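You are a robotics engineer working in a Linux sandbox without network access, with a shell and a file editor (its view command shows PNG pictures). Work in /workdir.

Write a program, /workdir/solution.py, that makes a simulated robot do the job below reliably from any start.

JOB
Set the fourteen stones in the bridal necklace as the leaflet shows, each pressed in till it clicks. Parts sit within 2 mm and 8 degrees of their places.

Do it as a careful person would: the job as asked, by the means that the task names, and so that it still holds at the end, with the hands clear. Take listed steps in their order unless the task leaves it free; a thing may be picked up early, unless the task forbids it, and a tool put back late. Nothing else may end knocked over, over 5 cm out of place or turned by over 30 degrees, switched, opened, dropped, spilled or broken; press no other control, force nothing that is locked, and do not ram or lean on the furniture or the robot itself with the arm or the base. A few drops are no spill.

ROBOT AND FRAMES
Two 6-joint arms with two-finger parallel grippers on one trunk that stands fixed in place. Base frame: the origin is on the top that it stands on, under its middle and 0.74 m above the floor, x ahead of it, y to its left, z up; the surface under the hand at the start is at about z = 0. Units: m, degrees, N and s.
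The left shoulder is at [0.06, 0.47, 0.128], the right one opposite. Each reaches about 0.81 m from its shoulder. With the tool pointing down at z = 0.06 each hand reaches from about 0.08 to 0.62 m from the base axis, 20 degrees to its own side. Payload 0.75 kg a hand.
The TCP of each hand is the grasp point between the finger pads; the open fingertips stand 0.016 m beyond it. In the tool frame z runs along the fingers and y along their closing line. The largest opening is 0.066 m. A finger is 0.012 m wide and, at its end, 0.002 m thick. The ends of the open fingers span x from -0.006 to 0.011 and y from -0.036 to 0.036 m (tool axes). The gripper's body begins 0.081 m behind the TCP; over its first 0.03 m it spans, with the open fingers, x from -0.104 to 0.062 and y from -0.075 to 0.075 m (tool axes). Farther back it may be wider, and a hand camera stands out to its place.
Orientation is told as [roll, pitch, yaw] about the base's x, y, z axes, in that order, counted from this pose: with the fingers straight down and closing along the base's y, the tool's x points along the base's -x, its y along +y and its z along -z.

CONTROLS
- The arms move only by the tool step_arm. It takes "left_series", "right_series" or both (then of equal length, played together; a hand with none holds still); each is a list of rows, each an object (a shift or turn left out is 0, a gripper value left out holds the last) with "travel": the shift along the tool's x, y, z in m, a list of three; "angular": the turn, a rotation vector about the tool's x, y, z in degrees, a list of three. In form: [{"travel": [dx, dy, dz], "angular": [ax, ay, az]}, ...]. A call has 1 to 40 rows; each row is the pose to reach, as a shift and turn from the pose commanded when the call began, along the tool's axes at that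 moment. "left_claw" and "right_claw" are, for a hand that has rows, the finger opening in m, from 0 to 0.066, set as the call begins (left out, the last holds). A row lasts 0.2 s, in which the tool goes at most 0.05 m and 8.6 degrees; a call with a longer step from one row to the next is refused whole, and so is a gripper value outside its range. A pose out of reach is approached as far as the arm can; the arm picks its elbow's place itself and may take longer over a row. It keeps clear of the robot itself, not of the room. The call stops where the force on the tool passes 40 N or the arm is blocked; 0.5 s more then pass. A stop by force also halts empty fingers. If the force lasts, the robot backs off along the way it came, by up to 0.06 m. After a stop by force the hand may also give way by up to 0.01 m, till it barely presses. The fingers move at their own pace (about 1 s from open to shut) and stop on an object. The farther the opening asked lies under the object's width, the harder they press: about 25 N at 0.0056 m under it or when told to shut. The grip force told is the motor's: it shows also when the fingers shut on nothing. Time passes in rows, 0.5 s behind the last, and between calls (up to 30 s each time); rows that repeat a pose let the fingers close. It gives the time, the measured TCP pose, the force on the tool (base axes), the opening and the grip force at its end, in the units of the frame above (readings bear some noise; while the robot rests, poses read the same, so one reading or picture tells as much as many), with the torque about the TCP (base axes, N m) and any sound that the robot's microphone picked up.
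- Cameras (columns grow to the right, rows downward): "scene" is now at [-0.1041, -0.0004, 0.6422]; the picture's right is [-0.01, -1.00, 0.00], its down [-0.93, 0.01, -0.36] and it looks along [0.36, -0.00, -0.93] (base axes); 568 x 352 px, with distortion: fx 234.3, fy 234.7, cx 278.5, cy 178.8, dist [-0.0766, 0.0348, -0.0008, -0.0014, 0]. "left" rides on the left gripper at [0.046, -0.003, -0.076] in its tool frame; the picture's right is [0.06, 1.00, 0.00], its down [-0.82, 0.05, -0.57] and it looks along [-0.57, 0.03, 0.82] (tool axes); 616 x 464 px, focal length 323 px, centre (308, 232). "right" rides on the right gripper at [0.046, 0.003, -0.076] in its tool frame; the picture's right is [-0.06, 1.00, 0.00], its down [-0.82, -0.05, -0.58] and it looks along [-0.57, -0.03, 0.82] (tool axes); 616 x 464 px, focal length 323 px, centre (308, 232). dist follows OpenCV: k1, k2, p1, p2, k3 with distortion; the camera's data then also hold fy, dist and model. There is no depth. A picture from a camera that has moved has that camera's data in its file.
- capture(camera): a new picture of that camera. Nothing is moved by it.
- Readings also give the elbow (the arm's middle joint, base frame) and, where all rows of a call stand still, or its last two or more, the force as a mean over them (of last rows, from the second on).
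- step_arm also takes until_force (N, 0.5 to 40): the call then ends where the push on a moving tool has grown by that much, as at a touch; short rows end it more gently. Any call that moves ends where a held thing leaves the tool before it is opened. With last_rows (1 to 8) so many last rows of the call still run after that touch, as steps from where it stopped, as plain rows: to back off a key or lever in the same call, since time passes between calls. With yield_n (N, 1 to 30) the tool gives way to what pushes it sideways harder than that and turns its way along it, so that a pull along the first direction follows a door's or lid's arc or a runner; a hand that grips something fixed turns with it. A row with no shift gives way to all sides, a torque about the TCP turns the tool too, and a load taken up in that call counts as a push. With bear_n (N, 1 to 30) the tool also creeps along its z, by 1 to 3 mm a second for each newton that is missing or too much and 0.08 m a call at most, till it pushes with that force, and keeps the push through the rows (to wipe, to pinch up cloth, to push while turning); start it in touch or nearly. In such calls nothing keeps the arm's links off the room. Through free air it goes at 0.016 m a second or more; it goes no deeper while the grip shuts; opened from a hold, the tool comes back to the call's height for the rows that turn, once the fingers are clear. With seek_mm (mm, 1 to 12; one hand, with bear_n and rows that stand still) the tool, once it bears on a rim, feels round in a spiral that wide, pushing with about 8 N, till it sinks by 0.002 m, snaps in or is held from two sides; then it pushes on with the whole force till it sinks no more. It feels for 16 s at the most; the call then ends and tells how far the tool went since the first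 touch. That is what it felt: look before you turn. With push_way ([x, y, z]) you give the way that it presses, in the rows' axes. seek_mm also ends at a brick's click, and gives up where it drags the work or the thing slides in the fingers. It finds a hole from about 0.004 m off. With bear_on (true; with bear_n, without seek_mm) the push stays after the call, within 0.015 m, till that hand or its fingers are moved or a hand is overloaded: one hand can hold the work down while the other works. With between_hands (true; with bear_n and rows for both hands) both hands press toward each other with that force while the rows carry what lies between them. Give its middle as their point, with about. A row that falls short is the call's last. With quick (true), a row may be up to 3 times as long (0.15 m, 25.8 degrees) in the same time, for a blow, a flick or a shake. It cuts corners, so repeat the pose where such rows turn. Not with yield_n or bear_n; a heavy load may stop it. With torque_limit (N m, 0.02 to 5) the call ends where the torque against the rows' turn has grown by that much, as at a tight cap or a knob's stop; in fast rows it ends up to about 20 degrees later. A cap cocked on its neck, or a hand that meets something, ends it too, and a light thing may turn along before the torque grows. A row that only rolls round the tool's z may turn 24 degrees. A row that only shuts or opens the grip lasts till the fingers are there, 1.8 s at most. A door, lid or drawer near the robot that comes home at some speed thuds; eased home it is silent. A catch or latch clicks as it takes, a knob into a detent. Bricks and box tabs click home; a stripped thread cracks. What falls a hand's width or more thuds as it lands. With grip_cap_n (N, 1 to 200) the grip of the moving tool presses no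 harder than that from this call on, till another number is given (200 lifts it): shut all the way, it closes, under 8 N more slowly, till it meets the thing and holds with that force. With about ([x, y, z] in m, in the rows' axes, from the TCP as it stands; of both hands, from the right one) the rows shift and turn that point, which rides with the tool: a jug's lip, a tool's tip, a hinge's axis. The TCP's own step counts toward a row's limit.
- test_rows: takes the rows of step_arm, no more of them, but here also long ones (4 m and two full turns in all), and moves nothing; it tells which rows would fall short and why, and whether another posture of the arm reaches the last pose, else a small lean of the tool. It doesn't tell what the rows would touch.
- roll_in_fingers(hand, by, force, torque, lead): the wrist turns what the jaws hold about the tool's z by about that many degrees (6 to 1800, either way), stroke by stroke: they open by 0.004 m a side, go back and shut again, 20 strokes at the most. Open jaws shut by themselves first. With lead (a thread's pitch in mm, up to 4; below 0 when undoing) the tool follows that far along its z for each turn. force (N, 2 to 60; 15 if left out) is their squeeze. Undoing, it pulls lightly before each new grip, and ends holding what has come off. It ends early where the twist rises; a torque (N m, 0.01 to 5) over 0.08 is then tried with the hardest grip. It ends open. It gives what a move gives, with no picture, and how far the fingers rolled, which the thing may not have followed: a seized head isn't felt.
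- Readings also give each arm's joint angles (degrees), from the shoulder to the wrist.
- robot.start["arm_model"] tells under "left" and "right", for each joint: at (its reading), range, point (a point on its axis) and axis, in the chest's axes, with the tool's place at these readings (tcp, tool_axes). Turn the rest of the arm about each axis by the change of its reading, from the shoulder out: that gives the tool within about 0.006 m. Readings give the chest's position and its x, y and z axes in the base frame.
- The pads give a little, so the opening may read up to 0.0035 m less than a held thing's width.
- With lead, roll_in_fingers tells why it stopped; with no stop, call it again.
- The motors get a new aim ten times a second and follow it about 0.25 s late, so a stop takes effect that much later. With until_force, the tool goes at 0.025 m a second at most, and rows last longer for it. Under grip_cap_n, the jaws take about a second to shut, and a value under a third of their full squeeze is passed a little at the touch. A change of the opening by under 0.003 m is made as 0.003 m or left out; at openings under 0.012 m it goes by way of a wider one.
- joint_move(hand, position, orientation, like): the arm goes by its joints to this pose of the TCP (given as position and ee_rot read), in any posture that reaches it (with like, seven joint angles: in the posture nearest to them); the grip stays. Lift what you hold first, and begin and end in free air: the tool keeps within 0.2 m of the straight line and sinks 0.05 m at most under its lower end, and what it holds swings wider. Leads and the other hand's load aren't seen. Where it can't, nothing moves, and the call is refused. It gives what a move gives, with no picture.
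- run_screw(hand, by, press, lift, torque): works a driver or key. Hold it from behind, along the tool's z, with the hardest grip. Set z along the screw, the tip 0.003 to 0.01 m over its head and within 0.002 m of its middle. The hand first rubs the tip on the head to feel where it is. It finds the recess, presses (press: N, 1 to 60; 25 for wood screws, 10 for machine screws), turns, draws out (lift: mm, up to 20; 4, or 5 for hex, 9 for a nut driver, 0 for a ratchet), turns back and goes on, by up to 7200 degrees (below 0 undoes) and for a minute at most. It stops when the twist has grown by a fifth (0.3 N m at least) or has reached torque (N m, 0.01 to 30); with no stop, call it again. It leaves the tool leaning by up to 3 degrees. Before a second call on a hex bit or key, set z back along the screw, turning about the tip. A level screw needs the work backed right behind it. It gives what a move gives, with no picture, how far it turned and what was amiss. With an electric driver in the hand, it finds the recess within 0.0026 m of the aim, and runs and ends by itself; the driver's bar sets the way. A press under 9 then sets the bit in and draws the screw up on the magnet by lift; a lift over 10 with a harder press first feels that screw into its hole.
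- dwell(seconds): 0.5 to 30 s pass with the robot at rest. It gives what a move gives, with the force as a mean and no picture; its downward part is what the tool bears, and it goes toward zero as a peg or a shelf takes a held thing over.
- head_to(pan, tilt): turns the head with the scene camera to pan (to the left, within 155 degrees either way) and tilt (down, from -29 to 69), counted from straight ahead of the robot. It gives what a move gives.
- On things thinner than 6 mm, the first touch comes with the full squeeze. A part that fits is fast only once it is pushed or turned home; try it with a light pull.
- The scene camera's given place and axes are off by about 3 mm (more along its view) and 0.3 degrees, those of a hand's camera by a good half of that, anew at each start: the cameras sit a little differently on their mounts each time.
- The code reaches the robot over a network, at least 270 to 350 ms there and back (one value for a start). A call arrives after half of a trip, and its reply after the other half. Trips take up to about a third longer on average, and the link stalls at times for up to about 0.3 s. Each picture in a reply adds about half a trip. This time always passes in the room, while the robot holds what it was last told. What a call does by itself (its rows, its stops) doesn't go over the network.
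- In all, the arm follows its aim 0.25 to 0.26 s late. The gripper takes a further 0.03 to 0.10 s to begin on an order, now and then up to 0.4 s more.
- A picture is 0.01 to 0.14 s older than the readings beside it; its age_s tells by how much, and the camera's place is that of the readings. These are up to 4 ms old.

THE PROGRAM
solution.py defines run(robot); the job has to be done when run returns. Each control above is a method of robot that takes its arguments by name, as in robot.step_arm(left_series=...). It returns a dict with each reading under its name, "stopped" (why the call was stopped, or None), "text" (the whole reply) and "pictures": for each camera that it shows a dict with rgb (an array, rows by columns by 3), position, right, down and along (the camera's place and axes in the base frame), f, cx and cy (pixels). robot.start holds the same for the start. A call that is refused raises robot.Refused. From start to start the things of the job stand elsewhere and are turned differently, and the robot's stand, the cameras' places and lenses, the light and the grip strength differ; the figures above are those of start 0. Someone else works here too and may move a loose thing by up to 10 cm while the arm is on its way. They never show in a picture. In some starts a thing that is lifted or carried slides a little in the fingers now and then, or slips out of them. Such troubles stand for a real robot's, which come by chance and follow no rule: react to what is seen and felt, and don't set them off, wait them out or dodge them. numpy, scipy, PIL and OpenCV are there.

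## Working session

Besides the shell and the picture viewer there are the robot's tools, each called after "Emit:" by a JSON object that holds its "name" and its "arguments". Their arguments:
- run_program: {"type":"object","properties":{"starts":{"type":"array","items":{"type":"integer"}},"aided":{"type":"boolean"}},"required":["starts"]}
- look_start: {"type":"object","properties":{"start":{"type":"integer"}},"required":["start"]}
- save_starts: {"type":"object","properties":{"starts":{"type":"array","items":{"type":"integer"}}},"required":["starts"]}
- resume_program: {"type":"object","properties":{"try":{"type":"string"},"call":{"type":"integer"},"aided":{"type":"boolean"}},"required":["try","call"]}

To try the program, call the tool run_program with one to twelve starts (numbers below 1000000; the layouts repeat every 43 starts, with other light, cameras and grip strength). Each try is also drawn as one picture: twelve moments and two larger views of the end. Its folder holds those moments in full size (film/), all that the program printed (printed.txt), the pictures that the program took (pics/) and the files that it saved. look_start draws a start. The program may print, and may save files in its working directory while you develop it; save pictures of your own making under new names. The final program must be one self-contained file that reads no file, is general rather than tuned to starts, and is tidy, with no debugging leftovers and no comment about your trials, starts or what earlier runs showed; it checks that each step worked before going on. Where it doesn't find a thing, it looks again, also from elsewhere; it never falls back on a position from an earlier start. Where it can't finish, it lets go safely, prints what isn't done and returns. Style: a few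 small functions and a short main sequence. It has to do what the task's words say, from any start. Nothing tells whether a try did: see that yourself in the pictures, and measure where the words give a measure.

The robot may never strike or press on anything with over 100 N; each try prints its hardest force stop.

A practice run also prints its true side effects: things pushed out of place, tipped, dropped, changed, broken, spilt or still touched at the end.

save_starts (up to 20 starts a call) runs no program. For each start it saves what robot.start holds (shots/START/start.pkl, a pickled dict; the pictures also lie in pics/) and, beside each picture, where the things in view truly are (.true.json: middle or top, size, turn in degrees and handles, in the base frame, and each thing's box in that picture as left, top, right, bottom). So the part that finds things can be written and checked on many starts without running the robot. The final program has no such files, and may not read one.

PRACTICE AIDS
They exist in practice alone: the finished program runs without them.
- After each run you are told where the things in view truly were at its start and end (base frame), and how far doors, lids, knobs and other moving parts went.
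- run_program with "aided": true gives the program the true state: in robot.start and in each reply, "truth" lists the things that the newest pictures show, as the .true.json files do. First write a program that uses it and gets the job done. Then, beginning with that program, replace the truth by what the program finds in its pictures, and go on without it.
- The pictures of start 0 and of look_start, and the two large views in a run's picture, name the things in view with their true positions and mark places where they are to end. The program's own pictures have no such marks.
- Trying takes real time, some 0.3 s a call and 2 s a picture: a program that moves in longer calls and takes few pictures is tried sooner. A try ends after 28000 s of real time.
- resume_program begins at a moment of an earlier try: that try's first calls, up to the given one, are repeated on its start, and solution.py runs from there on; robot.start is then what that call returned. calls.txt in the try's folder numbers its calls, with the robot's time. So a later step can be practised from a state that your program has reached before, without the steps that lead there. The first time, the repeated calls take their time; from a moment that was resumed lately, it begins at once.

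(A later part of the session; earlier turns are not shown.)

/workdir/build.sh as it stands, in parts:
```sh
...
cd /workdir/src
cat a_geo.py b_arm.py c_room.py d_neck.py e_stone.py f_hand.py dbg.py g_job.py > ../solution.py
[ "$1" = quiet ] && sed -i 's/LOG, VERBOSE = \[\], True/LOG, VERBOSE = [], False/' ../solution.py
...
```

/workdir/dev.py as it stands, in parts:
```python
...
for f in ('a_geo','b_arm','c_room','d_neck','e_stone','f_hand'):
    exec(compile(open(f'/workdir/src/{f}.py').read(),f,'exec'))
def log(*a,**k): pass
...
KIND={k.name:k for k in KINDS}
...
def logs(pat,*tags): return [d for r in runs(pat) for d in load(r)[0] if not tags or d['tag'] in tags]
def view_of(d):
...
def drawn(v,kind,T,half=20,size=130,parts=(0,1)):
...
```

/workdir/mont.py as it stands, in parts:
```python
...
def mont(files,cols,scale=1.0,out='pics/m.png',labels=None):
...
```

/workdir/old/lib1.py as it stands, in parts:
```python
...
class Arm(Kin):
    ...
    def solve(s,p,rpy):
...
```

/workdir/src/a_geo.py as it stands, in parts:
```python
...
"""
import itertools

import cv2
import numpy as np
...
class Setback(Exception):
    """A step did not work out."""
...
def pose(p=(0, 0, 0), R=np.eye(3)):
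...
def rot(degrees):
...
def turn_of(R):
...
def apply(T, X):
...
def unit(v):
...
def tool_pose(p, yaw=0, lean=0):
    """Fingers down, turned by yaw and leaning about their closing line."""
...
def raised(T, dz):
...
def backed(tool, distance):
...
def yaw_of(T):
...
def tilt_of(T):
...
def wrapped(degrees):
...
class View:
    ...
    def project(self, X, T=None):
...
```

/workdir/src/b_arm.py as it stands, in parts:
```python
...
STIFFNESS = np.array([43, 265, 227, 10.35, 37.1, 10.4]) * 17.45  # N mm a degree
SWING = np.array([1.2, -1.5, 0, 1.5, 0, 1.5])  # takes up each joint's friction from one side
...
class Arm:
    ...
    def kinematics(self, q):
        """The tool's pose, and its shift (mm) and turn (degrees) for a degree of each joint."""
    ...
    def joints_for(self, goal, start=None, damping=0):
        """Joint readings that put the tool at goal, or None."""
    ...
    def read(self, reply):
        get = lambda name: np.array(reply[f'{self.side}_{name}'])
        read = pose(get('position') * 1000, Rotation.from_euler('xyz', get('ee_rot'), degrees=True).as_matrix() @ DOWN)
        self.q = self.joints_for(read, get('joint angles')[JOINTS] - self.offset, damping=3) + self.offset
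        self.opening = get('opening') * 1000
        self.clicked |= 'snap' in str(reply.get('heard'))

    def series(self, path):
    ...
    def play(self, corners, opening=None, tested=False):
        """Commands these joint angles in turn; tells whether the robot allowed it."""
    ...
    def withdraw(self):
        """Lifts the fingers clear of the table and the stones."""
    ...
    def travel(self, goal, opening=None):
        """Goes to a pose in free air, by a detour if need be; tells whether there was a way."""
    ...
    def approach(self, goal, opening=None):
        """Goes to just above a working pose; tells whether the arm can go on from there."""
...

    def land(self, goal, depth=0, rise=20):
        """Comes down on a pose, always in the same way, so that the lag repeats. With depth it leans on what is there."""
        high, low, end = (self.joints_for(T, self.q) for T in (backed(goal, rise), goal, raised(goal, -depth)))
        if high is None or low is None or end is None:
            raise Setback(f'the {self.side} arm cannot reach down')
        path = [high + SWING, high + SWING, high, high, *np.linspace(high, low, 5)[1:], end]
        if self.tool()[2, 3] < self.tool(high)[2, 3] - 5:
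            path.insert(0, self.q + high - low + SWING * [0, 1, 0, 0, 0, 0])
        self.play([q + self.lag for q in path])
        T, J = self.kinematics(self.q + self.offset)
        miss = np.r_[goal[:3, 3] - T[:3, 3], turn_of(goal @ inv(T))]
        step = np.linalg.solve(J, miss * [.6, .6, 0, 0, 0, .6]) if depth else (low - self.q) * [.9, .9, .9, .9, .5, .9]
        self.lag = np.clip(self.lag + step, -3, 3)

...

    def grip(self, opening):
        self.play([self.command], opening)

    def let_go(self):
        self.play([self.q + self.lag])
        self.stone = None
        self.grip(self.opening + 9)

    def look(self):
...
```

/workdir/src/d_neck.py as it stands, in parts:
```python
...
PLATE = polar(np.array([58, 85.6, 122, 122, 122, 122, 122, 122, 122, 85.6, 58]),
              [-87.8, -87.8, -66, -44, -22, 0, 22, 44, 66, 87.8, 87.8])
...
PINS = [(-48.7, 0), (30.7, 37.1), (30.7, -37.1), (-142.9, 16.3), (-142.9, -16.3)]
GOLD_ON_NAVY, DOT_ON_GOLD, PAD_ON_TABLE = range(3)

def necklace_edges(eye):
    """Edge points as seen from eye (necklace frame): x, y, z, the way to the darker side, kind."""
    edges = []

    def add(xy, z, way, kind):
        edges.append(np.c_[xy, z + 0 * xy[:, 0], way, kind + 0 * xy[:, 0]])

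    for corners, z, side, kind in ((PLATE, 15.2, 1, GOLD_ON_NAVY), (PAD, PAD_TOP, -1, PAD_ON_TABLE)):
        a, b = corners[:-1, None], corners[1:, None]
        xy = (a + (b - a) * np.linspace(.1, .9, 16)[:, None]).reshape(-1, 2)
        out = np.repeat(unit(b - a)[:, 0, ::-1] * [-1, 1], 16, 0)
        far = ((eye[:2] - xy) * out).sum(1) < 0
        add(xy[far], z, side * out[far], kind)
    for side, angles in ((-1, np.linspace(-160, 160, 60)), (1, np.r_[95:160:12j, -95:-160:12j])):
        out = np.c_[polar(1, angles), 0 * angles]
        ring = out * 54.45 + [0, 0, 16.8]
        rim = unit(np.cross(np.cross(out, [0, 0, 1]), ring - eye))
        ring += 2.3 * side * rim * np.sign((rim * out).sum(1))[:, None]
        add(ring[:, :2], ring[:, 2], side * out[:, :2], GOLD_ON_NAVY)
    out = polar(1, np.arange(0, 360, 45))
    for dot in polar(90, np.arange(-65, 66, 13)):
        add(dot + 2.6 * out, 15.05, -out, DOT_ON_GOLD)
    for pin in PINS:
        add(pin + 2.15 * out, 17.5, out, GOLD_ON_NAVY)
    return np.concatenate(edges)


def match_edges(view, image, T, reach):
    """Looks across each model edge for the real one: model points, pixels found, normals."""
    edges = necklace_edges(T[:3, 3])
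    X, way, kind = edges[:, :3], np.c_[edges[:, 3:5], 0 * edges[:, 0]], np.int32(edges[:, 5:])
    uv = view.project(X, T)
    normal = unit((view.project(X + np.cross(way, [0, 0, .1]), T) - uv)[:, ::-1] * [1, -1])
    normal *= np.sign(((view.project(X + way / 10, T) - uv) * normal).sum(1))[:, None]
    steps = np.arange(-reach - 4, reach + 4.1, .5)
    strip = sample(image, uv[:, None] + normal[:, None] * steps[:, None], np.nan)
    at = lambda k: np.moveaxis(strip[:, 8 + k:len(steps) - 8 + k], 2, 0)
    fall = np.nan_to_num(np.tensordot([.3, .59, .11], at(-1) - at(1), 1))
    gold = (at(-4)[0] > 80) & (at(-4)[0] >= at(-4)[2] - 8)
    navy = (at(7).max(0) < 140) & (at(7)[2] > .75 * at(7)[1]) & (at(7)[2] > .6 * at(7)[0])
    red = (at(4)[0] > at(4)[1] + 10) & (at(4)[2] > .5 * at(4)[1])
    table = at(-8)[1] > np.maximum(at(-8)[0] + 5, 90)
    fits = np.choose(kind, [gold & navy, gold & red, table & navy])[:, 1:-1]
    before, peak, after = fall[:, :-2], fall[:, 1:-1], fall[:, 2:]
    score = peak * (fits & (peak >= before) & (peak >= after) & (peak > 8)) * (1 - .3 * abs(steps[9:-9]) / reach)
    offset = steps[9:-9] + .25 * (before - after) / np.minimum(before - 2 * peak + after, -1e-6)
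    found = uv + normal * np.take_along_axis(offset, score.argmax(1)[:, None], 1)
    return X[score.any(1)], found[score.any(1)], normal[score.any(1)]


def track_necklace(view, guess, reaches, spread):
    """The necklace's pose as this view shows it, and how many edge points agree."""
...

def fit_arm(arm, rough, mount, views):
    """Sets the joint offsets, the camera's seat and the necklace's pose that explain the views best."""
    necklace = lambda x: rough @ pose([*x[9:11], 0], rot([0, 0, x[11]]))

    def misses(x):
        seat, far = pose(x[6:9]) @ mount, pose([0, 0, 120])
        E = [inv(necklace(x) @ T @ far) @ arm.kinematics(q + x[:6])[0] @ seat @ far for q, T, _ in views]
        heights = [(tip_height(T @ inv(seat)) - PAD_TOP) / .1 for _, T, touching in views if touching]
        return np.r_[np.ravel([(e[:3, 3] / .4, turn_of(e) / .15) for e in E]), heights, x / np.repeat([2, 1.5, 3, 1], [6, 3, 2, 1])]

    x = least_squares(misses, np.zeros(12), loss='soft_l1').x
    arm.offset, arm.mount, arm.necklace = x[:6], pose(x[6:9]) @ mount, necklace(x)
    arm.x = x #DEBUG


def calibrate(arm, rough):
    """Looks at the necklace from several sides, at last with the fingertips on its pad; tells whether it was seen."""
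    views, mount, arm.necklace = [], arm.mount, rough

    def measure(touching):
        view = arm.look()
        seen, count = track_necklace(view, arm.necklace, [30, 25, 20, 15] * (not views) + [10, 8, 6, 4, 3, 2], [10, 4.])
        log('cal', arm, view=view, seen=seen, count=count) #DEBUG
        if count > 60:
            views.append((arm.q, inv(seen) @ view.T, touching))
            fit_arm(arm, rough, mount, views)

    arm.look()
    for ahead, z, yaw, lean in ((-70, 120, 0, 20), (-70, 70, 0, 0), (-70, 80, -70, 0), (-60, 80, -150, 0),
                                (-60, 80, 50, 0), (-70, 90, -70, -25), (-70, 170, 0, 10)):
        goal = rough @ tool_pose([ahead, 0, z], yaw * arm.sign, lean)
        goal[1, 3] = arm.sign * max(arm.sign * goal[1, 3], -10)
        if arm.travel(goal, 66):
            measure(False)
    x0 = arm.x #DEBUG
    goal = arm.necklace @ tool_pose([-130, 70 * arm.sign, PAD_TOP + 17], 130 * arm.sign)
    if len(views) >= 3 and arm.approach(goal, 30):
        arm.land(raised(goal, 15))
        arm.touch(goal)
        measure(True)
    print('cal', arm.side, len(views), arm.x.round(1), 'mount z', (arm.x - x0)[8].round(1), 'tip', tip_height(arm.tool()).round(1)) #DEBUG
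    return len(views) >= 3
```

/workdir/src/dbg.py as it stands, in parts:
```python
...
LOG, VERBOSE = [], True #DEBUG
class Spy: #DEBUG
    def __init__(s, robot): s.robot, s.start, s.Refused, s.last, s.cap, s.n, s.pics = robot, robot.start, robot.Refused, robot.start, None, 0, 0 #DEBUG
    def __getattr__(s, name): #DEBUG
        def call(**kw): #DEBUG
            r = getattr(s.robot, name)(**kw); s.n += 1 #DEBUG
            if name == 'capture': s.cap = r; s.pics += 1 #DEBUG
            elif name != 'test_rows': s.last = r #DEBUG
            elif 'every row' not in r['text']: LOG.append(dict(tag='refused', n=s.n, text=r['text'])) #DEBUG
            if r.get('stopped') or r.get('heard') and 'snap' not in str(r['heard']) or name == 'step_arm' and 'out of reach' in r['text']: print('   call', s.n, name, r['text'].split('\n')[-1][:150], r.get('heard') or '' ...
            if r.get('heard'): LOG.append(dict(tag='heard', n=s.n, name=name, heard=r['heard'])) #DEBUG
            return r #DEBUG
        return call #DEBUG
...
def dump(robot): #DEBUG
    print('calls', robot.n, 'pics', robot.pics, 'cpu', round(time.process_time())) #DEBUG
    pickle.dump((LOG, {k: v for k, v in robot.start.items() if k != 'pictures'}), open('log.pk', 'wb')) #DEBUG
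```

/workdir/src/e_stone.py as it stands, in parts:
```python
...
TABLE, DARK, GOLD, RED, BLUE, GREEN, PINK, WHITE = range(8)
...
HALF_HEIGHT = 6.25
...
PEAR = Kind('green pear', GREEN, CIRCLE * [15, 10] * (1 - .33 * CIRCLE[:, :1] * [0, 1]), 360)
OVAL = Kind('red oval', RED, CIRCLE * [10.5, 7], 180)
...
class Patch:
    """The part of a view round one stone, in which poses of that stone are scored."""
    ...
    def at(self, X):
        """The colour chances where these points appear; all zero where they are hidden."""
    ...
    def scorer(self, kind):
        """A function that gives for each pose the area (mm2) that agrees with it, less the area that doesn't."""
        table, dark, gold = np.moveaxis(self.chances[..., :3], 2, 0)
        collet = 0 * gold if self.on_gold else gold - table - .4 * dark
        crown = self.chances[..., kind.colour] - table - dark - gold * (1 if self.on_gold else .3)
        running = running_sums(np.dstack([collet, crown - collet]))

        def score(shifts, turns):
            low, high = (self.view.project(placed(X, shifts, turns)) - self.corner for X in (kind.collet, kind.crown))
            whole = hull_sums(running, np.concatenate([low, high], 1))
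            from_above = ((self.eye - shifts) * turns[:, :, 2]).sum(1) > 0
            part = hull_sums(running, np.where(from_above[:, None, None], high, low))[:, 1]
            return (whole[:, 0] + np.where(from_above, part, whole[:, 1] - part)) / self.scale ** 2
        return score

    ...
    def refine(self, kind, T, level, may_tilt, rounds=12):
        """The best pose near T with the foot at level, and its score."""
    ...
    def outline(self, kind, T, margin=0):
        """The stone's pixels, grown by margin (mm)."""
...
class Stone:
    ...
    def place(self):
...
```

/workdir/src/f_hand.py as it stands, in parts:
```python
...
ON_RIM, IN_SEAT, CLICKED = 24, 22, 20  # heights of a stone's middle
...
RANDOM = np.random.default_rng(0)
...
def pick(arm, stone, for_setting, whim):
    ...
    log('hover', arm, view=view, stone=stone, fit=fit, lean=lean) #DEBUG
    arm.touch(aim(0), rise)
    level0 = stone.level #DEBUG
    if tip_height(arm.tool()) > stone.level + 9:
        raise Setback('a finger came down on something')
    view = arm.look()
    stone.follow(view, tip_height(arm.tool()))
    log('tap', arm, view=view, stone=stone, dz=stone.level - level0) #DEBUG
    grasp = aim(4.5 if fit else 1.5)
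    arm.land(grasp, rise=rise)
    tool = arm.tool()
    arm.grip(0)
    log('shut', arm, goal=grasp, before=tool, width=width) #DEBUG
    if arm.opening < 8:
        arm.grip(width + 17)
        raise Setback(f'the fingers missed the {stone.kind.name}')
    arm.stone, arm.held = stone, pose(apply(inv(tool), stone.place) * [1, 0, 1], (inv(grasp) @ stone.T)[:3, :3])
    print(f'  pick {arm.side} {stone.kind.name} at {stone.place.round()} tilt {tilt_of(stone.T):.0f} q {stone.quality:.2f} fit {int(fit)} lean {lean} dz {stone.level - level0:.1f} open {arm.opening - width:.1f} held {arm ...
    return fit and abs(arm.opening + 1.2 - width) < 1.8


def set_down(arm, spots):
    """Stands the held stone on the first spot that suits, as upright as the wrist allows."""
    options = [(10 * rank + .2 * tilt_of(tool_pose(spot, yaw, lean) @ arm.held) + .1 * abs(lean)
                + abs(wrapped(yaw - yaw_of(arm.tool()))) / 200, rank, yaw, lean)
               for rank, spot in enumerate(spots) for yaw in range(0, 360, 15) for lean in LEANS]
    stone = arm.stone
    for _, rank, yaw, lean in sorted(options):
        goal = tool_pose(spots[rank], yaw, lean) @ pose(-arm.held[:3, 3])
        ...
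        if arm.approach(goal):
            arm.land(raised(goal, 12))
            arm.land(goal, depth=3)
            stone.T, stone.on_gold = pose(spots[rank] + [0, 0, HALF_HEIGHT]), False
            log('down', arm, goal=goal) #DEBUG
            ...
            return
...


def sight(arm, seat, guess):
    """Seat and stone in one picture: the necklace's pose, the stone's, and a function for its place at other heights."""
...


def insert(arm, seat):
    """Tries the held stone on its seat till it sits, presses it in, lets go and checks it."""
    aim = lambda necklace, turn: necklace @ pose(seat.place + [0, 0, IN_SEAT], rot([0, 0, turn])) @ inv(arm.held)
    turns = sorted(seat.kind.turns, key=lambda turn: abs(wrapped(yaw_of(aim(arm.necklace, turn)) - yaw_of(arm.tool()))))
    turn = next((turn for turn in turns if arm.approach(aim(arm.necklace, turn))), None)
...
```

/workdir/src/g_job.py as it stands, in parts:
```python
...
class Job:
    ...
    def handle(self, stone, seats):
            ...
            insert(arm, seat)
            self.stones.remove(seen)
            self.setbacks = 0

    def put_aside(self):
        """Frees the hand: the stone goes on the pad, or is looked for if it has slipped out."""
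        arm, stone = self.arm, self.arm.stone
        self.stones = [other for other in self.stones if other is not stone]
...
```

View /workdir/pics/m.png

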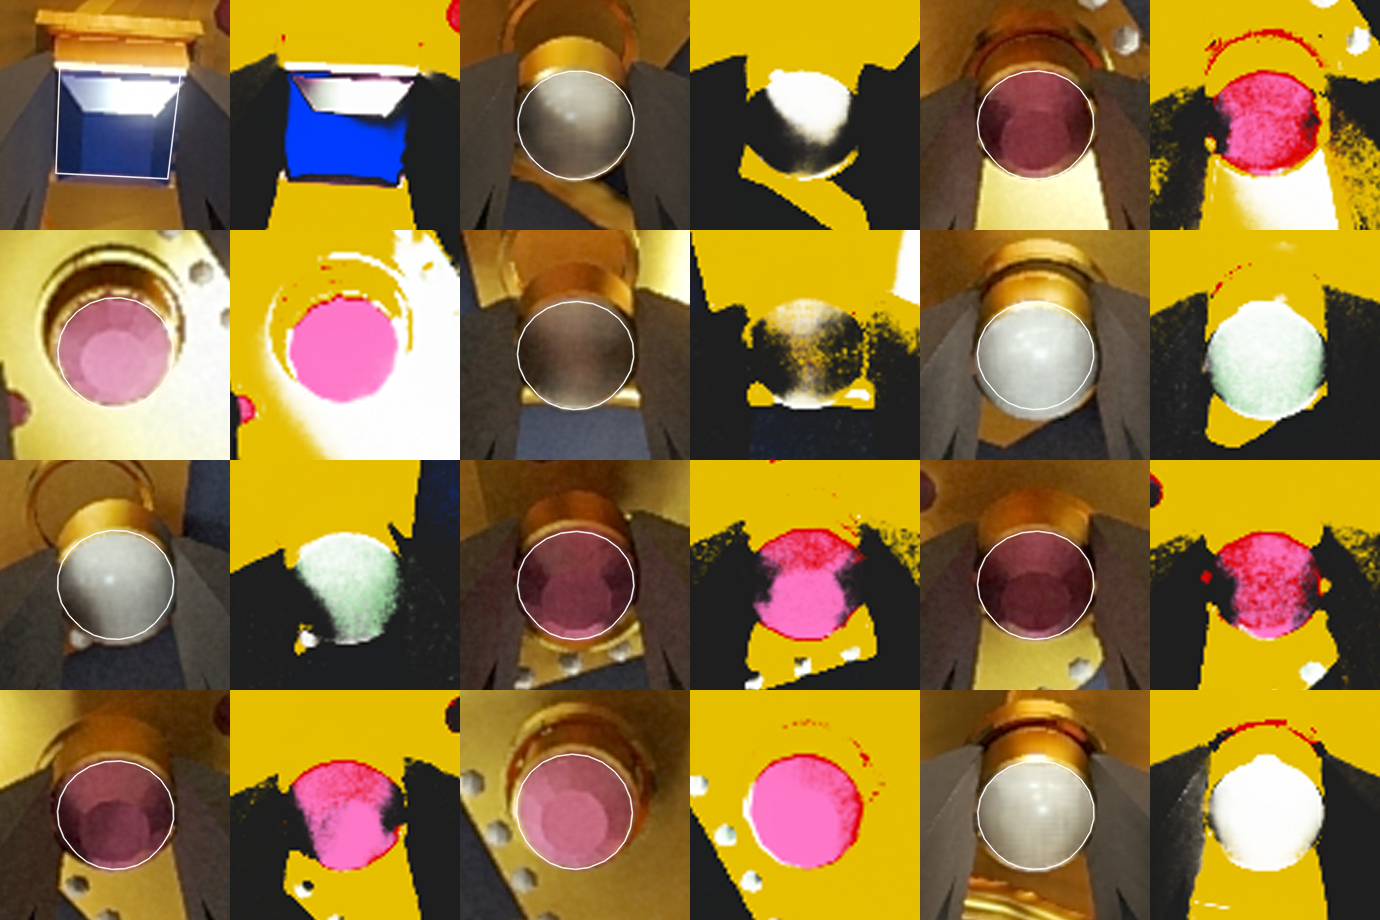

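```bash
cd /workdir && python - <<'E'
def sub(f,*pairs):
    s=open('/workdir/src/'+f).read()
    for a,b in zip(pairs[::2],pairs[1::2]):
        assert a in s,(f,a[:60])
        s=s.replace(a,b)
    open('/workdir/src/'+f,'w').write(s)
def cut(f,start,end,new):
    s=open('/workdir/src/'+f).read();i=s.index(start);j=s.index(end,i) if end else len(s)
    open('/workdir/src/'+f,'w').write(s[:i]+new+s[j:])
import inspect as I
open('/workdir/ed.py','w').write('''def sub(f,*pairs):
    s=open('/workdir/src/'+f).read()
    for a,b in zip(pairs[::2],pairs[1::2]):
        assert a in s,(f,a[:60])
        s=s.replace(a,b)
    open('/workdir/src/'+f,'w').write(s)
def cut(f,start,end,new):
    s=open('/workdir/src/'+f).read();i=s.index(start);j=s.index(end,i) if end else len(s)
    open('/workdir/src/'+f,'w').write(s[:i]+new+s[j:])
''')
sub('d_neck.py','GOLD_ON_NAVY, DOT_ON_GOLD, PAD_ON_TABLE = range(3)','''RIM = PLATE[1:-1] - 2 * unit(PLATE[1:-1])
BEADS = np.linspace(RIM[:-1], RIM[1:], 8)[1:].reshape(-1, 2)
BEAD_Z, BEAD_R = 15.7, 1.7
GOLD_ON_NAVY, DOT_ON_GOLD, PAD_ON_TABLE, BEAD_ON_GOLD = range(4)''',
'''    return np.concatenate(edges)''','''    for way in out[1::2]:
        add(BEADS + BEAD_R * way, BEAD_Z, way + 0 * BEADS, BEAD_ON_GOLD)
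    return np.concatenate(edges)''',
'''    fall = np.nan_to_num(np.tensordot([.3, .59, .11], at(-1) - at(1), 1))
    gold = (at(-4)[0] > 80) & (at(-4)[0] >= at(-4)[2] - 8)
''','''    fall = np.nan_to_num(at(-1) - at(1))
    fall = np.where(kind == BEAD_ON_GOLD, fall[2], np.tensordot([.3, .59, .11], fall, 1))
    gold = (at(-4)[0] > 80) & (at(-4)[0] >= at(-4)[2] - 8) | (at(-4)[0] > 2 * at(-4)[2] + 25)
''','''    fits = np.choose(kind, [gold & navy, gold & red, table & navy])[:, 1:-1]''','''    bead = (at(-3)[2] > .5 * at(-3)[0]) & (at(-3)[0] > at(-3)[2] - 5) & (at(5)[2] < .5 * at(5)[0]) & (reach < 5)
    fits = np.choose(kind, [gold & navy, gold & red, table & navy, bead])[:, 1:-1]''','(peak > 8)','(peak > 6)')
cut('d_neck.py','def fit_arm',None,'''def fit_arm(arm, rough, mount, views):
    """Sets the joint offsets, the camera's seat and the necklace's pose that explain the views best."""
    necklace = lambda x: rough @ pose([*x[9:11], 0], rot([0, 0, x[11]]))

    def misses(x):
        seat, far = pose(x[6:9]) @ mount, pose([0, 0, 120])
        E = [inv(necklace(x) @ T @ far) @ arm.kinematics(q + x[:6])[0] @ seat @ far for q, T in views]
        return np.r_[np.ravel([(e[:3, 3] / .4, turn_of(e) / .15) for e in E]), x / np.repeat([2, 1.5, 3, 1], [6, 3, 2, 1])]

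    x = least_squares(misses, np.zeros(12), loss='soft_l1').x
    arm.offset, arm.mount, arm.necklace = x[:6], pose(x[6:9]) @ mount, necklace(x)
    arm.x, arm.res = x, abs(misses(x)).max() #DEBUG


def calibrate(arm, rough):
    """Looks at the necklace from several sides and fits the arm to that; tells whether it was seen."""
    views, mount, arm.necklace = [], arm.mount, rough
    arm.look()
    for ahead, z, yaw, lean in ((-70, 120, 0, 20), (-70, 70, 0, 0), (-70, 80, -70, 0), (-60, 80, -150, 0),
                                (-60, 80, 50, 0), (-70, 90, -70, -25), (-70, 170, 0, 10)):
        goal = rough @ tool_pose([ahead, 0, z], yaw * arm.sign, lean)
        goal[1, 3] = arm.sign * max(arm.sign * goal[1, 3], -10)
        if arm.travel(goal, 66):
            view = arm.look()
            seen, count = track_necklace(view, arm.necklace, [30, 25, 20, 15] * (not views) + [10, 8, 6, 4, 3, 2], [10, 4.])
            log('cal', arm, view=view, seen=seen, count=count) #DEBUG
            if count > 80:
                views.append((arm.q, inv(seen) @ view.T))
                fit_arm(arm, rough, mount, views)
    print('cal', arm.side, len(views), arm.x.round(1), arm.res.round(1)) if VERBOSE or arm.res > 3 else 0 #DEBUG
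    return len(views) >= 3
''')
sub('e_stone.py','''        collet = 0 * gold if self.on_gold else gold - table - .4 * dark
        crown = self.chances[..., kind.colour] - table - dark - gold * (1 if self.on_gold else .3)
''','''        own = self.chances[..., kind.colour]
        collet = gold - table - .4 * dark
        crown = .3 + .7 * own - 1.3 * gold if self.on_gold else own - table - dark - .3 * gold
''')
E
cat > s6.py <<'E'
from dev import *
import dev
D=[d for d in logs(sys.argv[1],'cal') if d['count']>100]
res=[]
for d in D:
    v=view_of(d);seen,c=track_necklace(v,d['seen'],[4,3,2],[3,1.]);T=inv(seen)@v.T
    image = cv2.GaussianBlur(v.rgb, (0, 0), .6);image[v.seen == 0] = np.nan
    X,f,n=match_edges(v,image,T,2);b=abs(X[:,2]-BEAD_Z)<1e-6
    m=((f-v.project(X,T))*n).sum(1)[b];X=X[b];n=n[b]
    k=norm(X[:,None,:2]-BEADS,axis=2).argmin(1);way=np.c_[unit(X[:,:2]-BEADS[k]),0*k]
    A=np.array([((v.project(X+e*.01,T)-v.project(X,T))*n).sum(1)*100 for e in(way,np.array([0,0,1.]),np.c_[unit(BEADS[k]),0*k])]).T
    res.append(np.c_[A,m]);print(d['count'],c,b.sum(),end='; ')
R=np.concatenate(res);R=R[abs(R[:,3])<1.5];x=np.linalg.lstsq(R[:,:3],R[:,3],rcond=None)[0];print('dr dz dR',x,(R[:,3]-R[:,:3]@x).std())
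E
python s6.py 018
```

```text
270 313 59; 192 252 70; 241 285 72; 178 213 59; 196 216 25; 176 231 60; 249 286 56; 188 247 68; 213 238 33; 161 200 64; 205 250 56; 157 189 52; 313 380 82; dr dz dR [-0.17 -0.03  0.07] 0.6145216800784269
```

```bash
cd /workdir && python - <<'E'
from ed import *
sub('d_neck.py','BEAD_Z, BEAD_R = 15.7, 1.7\n','','BEAD_R * way, BEAD_Z','1.55 * way, 15.7')
cut('b_arm.py','    def land(self','    def grip(self','''    def land(self, goal, rise=20, contact=False):
        """Comes down on a pose, always in the same way, so that the lag repeats and can be learned."""
        high, low = self.joints_for(backed(goal, rise), self.q), self.joints_for(goal, self.q)
        if high is None or low is None:
            raise Setback(f'the {self.side} arm cannot reach down')
        path = [high + SWING, high + SWING, high, high, *np.linspace(high, low, 5)[1:]]
        if self.tool()[2, 3] < self.tool(high)[2, 3] - 5:
            path.insert(0, self.q + high - low + SWING * [0, 1, 0, 0, 0, 0])
        self.play([q + self.lag for q in path])
        T, J = self.kinematics(self.q + self.offset)
        sideways = np.linalg.solve(J, np.r_[goal[:2, 3] - T[:2, 3], 0, 0, 0, turn_of(goal @ inv(T))[2]])
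        self.lag = np.clip(self.lag + (.6 * sideways if contact else (low - self.q) * [.9, .9, .9, .9, .5, .9]), -3, 3)

    def pushing(self):
        """The change of the command that makes the tool push down with one newton."""
        return -np.degrees(self.kinematics(self.q + self.offset)[1][2]) / STIFFNESS

    def touch(self, goal, rise=20):
        """Lands just over a pose and goes on down till something bears the tool."""
        self.land(raised(goal, 2), rise, contact=True)
        J = self.kinematics(self.q + self.offset)[1]
        step = np.clip(-5 * J[2] @ self.pushing(), 2.5, 6)
        while self.tool()[2, 3] > goal[2, 3] - 14:
            height = self.tool()[2, 3]
            self.play([self.command + np.linalg.solve(J, [0, 0, -step, 0, 0, 0])])
            if height - self.tool()[2, 3] < step * .45:
                return
        raise Setback('no ground was felt')

    def press(self, forces):
        """Pushes straight down with these forces in turn till a click is heard, and eases off."""
        for force in forces:
            if not self.clicked:
                self.push(force)
                log('press', self, f=force) #DEBUG
        self.push(2)

    def push(self, force):
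        self.play([*np.linspace(self.command, self.q + self.lag + self.pushing() * force, 4)[[1, 2, 3, 3]]])

''')
sub('b_arm.py','''        self.clicked |= 'snap' in str(reply.get('heard'))
''','''        for sound in re.findall('snap|pop', str(reply.get('heard'))):
            self.clicked = sound == 'snap'
''','''        self.play([self.q + self.lag])
        self.stone = None''','''        self.stone = None''')
sub('a_geo.py','import itertools\n','import itertools\nimport re\n')
sub('f_hand.py','''    grasp = aim(4.5 if fit else 1.5)
    arm.land(grasp, rise=rise)
    tool = arm.tool()
''','''    grasp = aim(5.2 if fit else 2)
    for _ in range(3):
        arm.land(grasp, rise)
        tool = arm.tool()
        if norm(apply(inv(grasp), tool[:3, 3]) / [2.5, 4, 1]) < 1:
            break
''','''            arm.land(goal, depth=3)
''','''            arm.touch(goal)
            arm.push(0)
''')
cut('f_hand.py','def sight(',None,'''def sight(arm, seat, necklace, height, spread):
    """The necklace's pose and the stone's, from one picture; the stone's middle is at this height over the seat."""
    view = arm.look()
    necklace, count = track_necklace(view, necklace, [8, 6, 4, 3, 2], [spread, spread / 3])
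    guess = arm.tool() @ arm.held if arm.stone else necklace @ pose(seat.place + [0, 0, height])
    level = apply(necklace, seat.place)[2] + height - HALF_HEIGHT
    patch = Patch(view, guess[:3, 3], True)
    T, score = patch.refine(seat.kind, guess, level, False)
    log('sight', arm, view=view, seen=necklace, count=count, T_stone=T, score=score, guess=guess, seat=seat.place, kind=seat.kind.name, clicked=arm.clicked, height=height) #DEBUG
    if count < 15 or patch.chances[..., GOLD][patch.outline(seat.kind, T)].mean() > .85:
        raise Setback(f'the {seat.kind.name} or its seat is not to be seen')
    if arm.stone:
        seen = inv(arm.tool()) @ T
        arm.held = pose(seen[:3, 3], (seen if seat.kind in (OVAL, PEAR) else arm.held)[:3, :3])
    return necklace, norm((apply(inv(necklace), T[:3, 3]) - seat.place)[:2])


def insert(arm, seat):
    """Tries the held stone on its seat till it sits, presses it in, lets go and checks it."""
    aim = lambda necklace, turn, shift: necklace @ pose(seat.place + shift, rot([0, 0, turn])) @ inv(arm.held)
    height = lambda: (arm.tool() @ arm.held)[2, 3]
    necklace, arm.clicked = arm.necklace, False
    turns = sorted(seat.kind.turns, key=lambda turn: abs(wrapped(yaw_of(aim(necklace, turn, 0)) - yaw_of(arm.tool()))))
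    turn = next((turn for turn in turns if arm.approach(aim(necklace, turn, [0, 0, IN_SEAT]))), None)
    if turn is None:
        raise Setback(f'the seat of the {seat.kind.name} is out of reach')
    arm.land(aim(necklace, turn, [0, 0, 42]))
    necklace, _ = sight(arm, seat, necklace, height(), 3)
    # A touch beside the middle gives the height of the seat's rim.
    aside = apply(pose(R=aim(np.eye(4), turn, 0)[:3, :3]), [0, 3.5, 0]) * [1, 1, 0]
    arm.touch(aim(necklace, turn, aside * (1 if aside @ seat.place > 0 else -1) + [0, 0, ON_RIM]), rise=12)
    necklace, miss = sight(arm, seat, necklace, ON_RIM, 1)
    rim = height()
    note = [f'{miss:.1f}'] #DEBUG
    for attempt in range(12):
        goal = aim(necklace, turn, [*RANDOM.normal(0, .08 * attempt, 2), 0])
        arm.land(raised(goal, rim - 4 - (goal @ arm.held)[2, 3]), rise=16, contact=True)
        note.append(f'{height() - rim:.1f}') #DEBUG
        if height() > rim - 1.2:
            sunk = rim - height()
            necklace, miss = sight(arm, seat, necklace, ON_RIM - max(sunk, 0), .7)
            rim = height() + max(sunk, 0)
            note[-1] += f'/{miss:.1f}' #DEBUG
            if miss < 1:
                arm.press([10])
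                note[-1] += 'p' #DEBUG
        if height() < rim - 1.2 or arm.clicked:
            arm.press([13, 20, 27, 33])
            note[-1] += 'P' #DEBUG
            break
    print(f'  insert {arm.side} {seat.kind.name} {seat.place[:2].round()}', *note, arm.clicked) if VERBOSE or not arm.clicked else 0 #DEBUG
    if not arm.clicked:
        raise Setback(f'the {seat.kind.name} did not click')
    arm.let_go()
    arm.withdraw()
    seat.filled = arm.clicked and sight(arm, seat, necklace, CLICKED, 3)[1] < 2.5
''')
sub('g_job.py','''            insert(arm, seat)
            self.stones.remove(seen)
            self.setbacks = 0
''','''            self.stones.remove(seen)
            self.lost.append(apply(arm.necklace, seat.place))
            insert(arm, seat)
            if seat.filled:
                self.lost, self.setbacks = [], 0
''')
sub('f_hand.py','''    print(f'  pick {arm.side} {stone.kind.name} at {stone.place.round()} tilt {tilt_of(stone.T):.0f} q {stone.quality:.2f} fit {int(fit)} lean {lean} dz {stone.level - level0:.1f} open {arm.opening - width:.1f} held {arm.held[:3, 3].round(1)}') if VERBOSE else 0 #DEBUG''',
'''    print(f'  pick {arm.side[0]} {stone.kind.name} at {stone.place.round()} tilt {tilt_of(stone.T):.0f} q {stone.quality:.2f} fit {int(fit)} lean {lean} dz {stone.level - level0:.1f} open {arm.opening - width:.1f} held {arm.held[:3, 3].round(1)}') if VERBOSE else 0 #DEBUG''')
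# keep the tool's reply short: details go to a file, only the summary is printed
sub('dbg.py','''class Spy: #DEBUG''','''import builtins #DEBUG
NOTES, SPY = [], [] #DEBUG
def print(*a): NOTES.append(f'{SPY[0].n:5d} ' + ' '.join(map(str, a))) #DEBUG
class Spy: #DEBUG''','robot.start, None, 0, 0 #DEBUG','robot.start, None, 0, 0; SPY.append(s) #DEBUG',
'''    pickle.dump(''','''    open('notes.txt', 'w').write('\\n'.join(NOTES) + '\\n') #DEBUG
    builtins.print(NOTES[-2], '|', sum('Trying' in n for n in NOTES), 'setbacks', sum('SLIP' in n for n in NOTES), 'slips') #DEBUG
    pickle.dump(''')
E
cat > s7.py <<'E'
from dev import *
r=[];ims=[];lab=[];prev=None
for d in logs(sys.argv[1],'sight'):
    v=view_of(d);k=KIND[d['kind']];after=d['opening']>(25 if k is PEAR else 17)
    seen,c=track_necklace(v,d['necklace'],[8,6,4,3,2],[3,1.])
    P=Patch(v,d['guess'][:3,3],True);lev=(apply(seen,d['seat'])[2]+20 if after else d['guess'][2,3])-HALF_HEIGHT
    T,s=P.refine(k,d['guess'],lev,False)
    e=apply(inv(d['tool']),T[:3,3])-apply(inv(d['tool']),apply(seen,d['seat']+[0,0,20]))
    g=P.chances[...,GOLD][P.outline(k,T)].mean()
    if after: print(d['n'],d['side'],k.name,d['count'],c,e.round(2),round(g,2))
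    ims.append(drawn(v,k,T,16,110,[1]));lab.append(f"{d['n']} {c} {g:.2f}")
mont(ims[:104],13,1,labels=lab)
E
python s7.py 018; ./build.sh
```

```text
178 left green square 96 135 [-0.47 -0.25 -0.05] 0.28
253 left blue square 111 125 [-0.09  0.16 -0.05] 0.23
317 right blue square 105 131 [ 0.22  0.49 -0.04] 0.22
495 right pink round 129 184 [-0.95 -0.03 -0.04] 0.25
684 right pearl 61 87 [-0.15  0.25 -0.08] 0.26
769 right pearl 90 129 [-0.45  0.14 -0.05] 0.26
978 right pink round 58 84 [-0.77 -0.34 -0.07] 0.32
1008 left pearl 70 86 [-0.22  0.07 -0.07] 0.29
1055 left pearl 137 202 [-0.51  0.08 -0.03] 0.29
1115 left red oval 65 85 [-0.65 -0.11 -0.09] 0.28
1144 right red oval 57 77 [-0.53 -0.05 -0.07] 0.32
1224 left green pear 57 99 [-0.22  0.3  -0.07] 0.19
1303 left red oval 79 134 [-0.66 -0.03 -0.05] 0.3
1411 right red oval 72 128 [-0.86 -0.03 -0.08] 0.32
1103 ../solution.py
```

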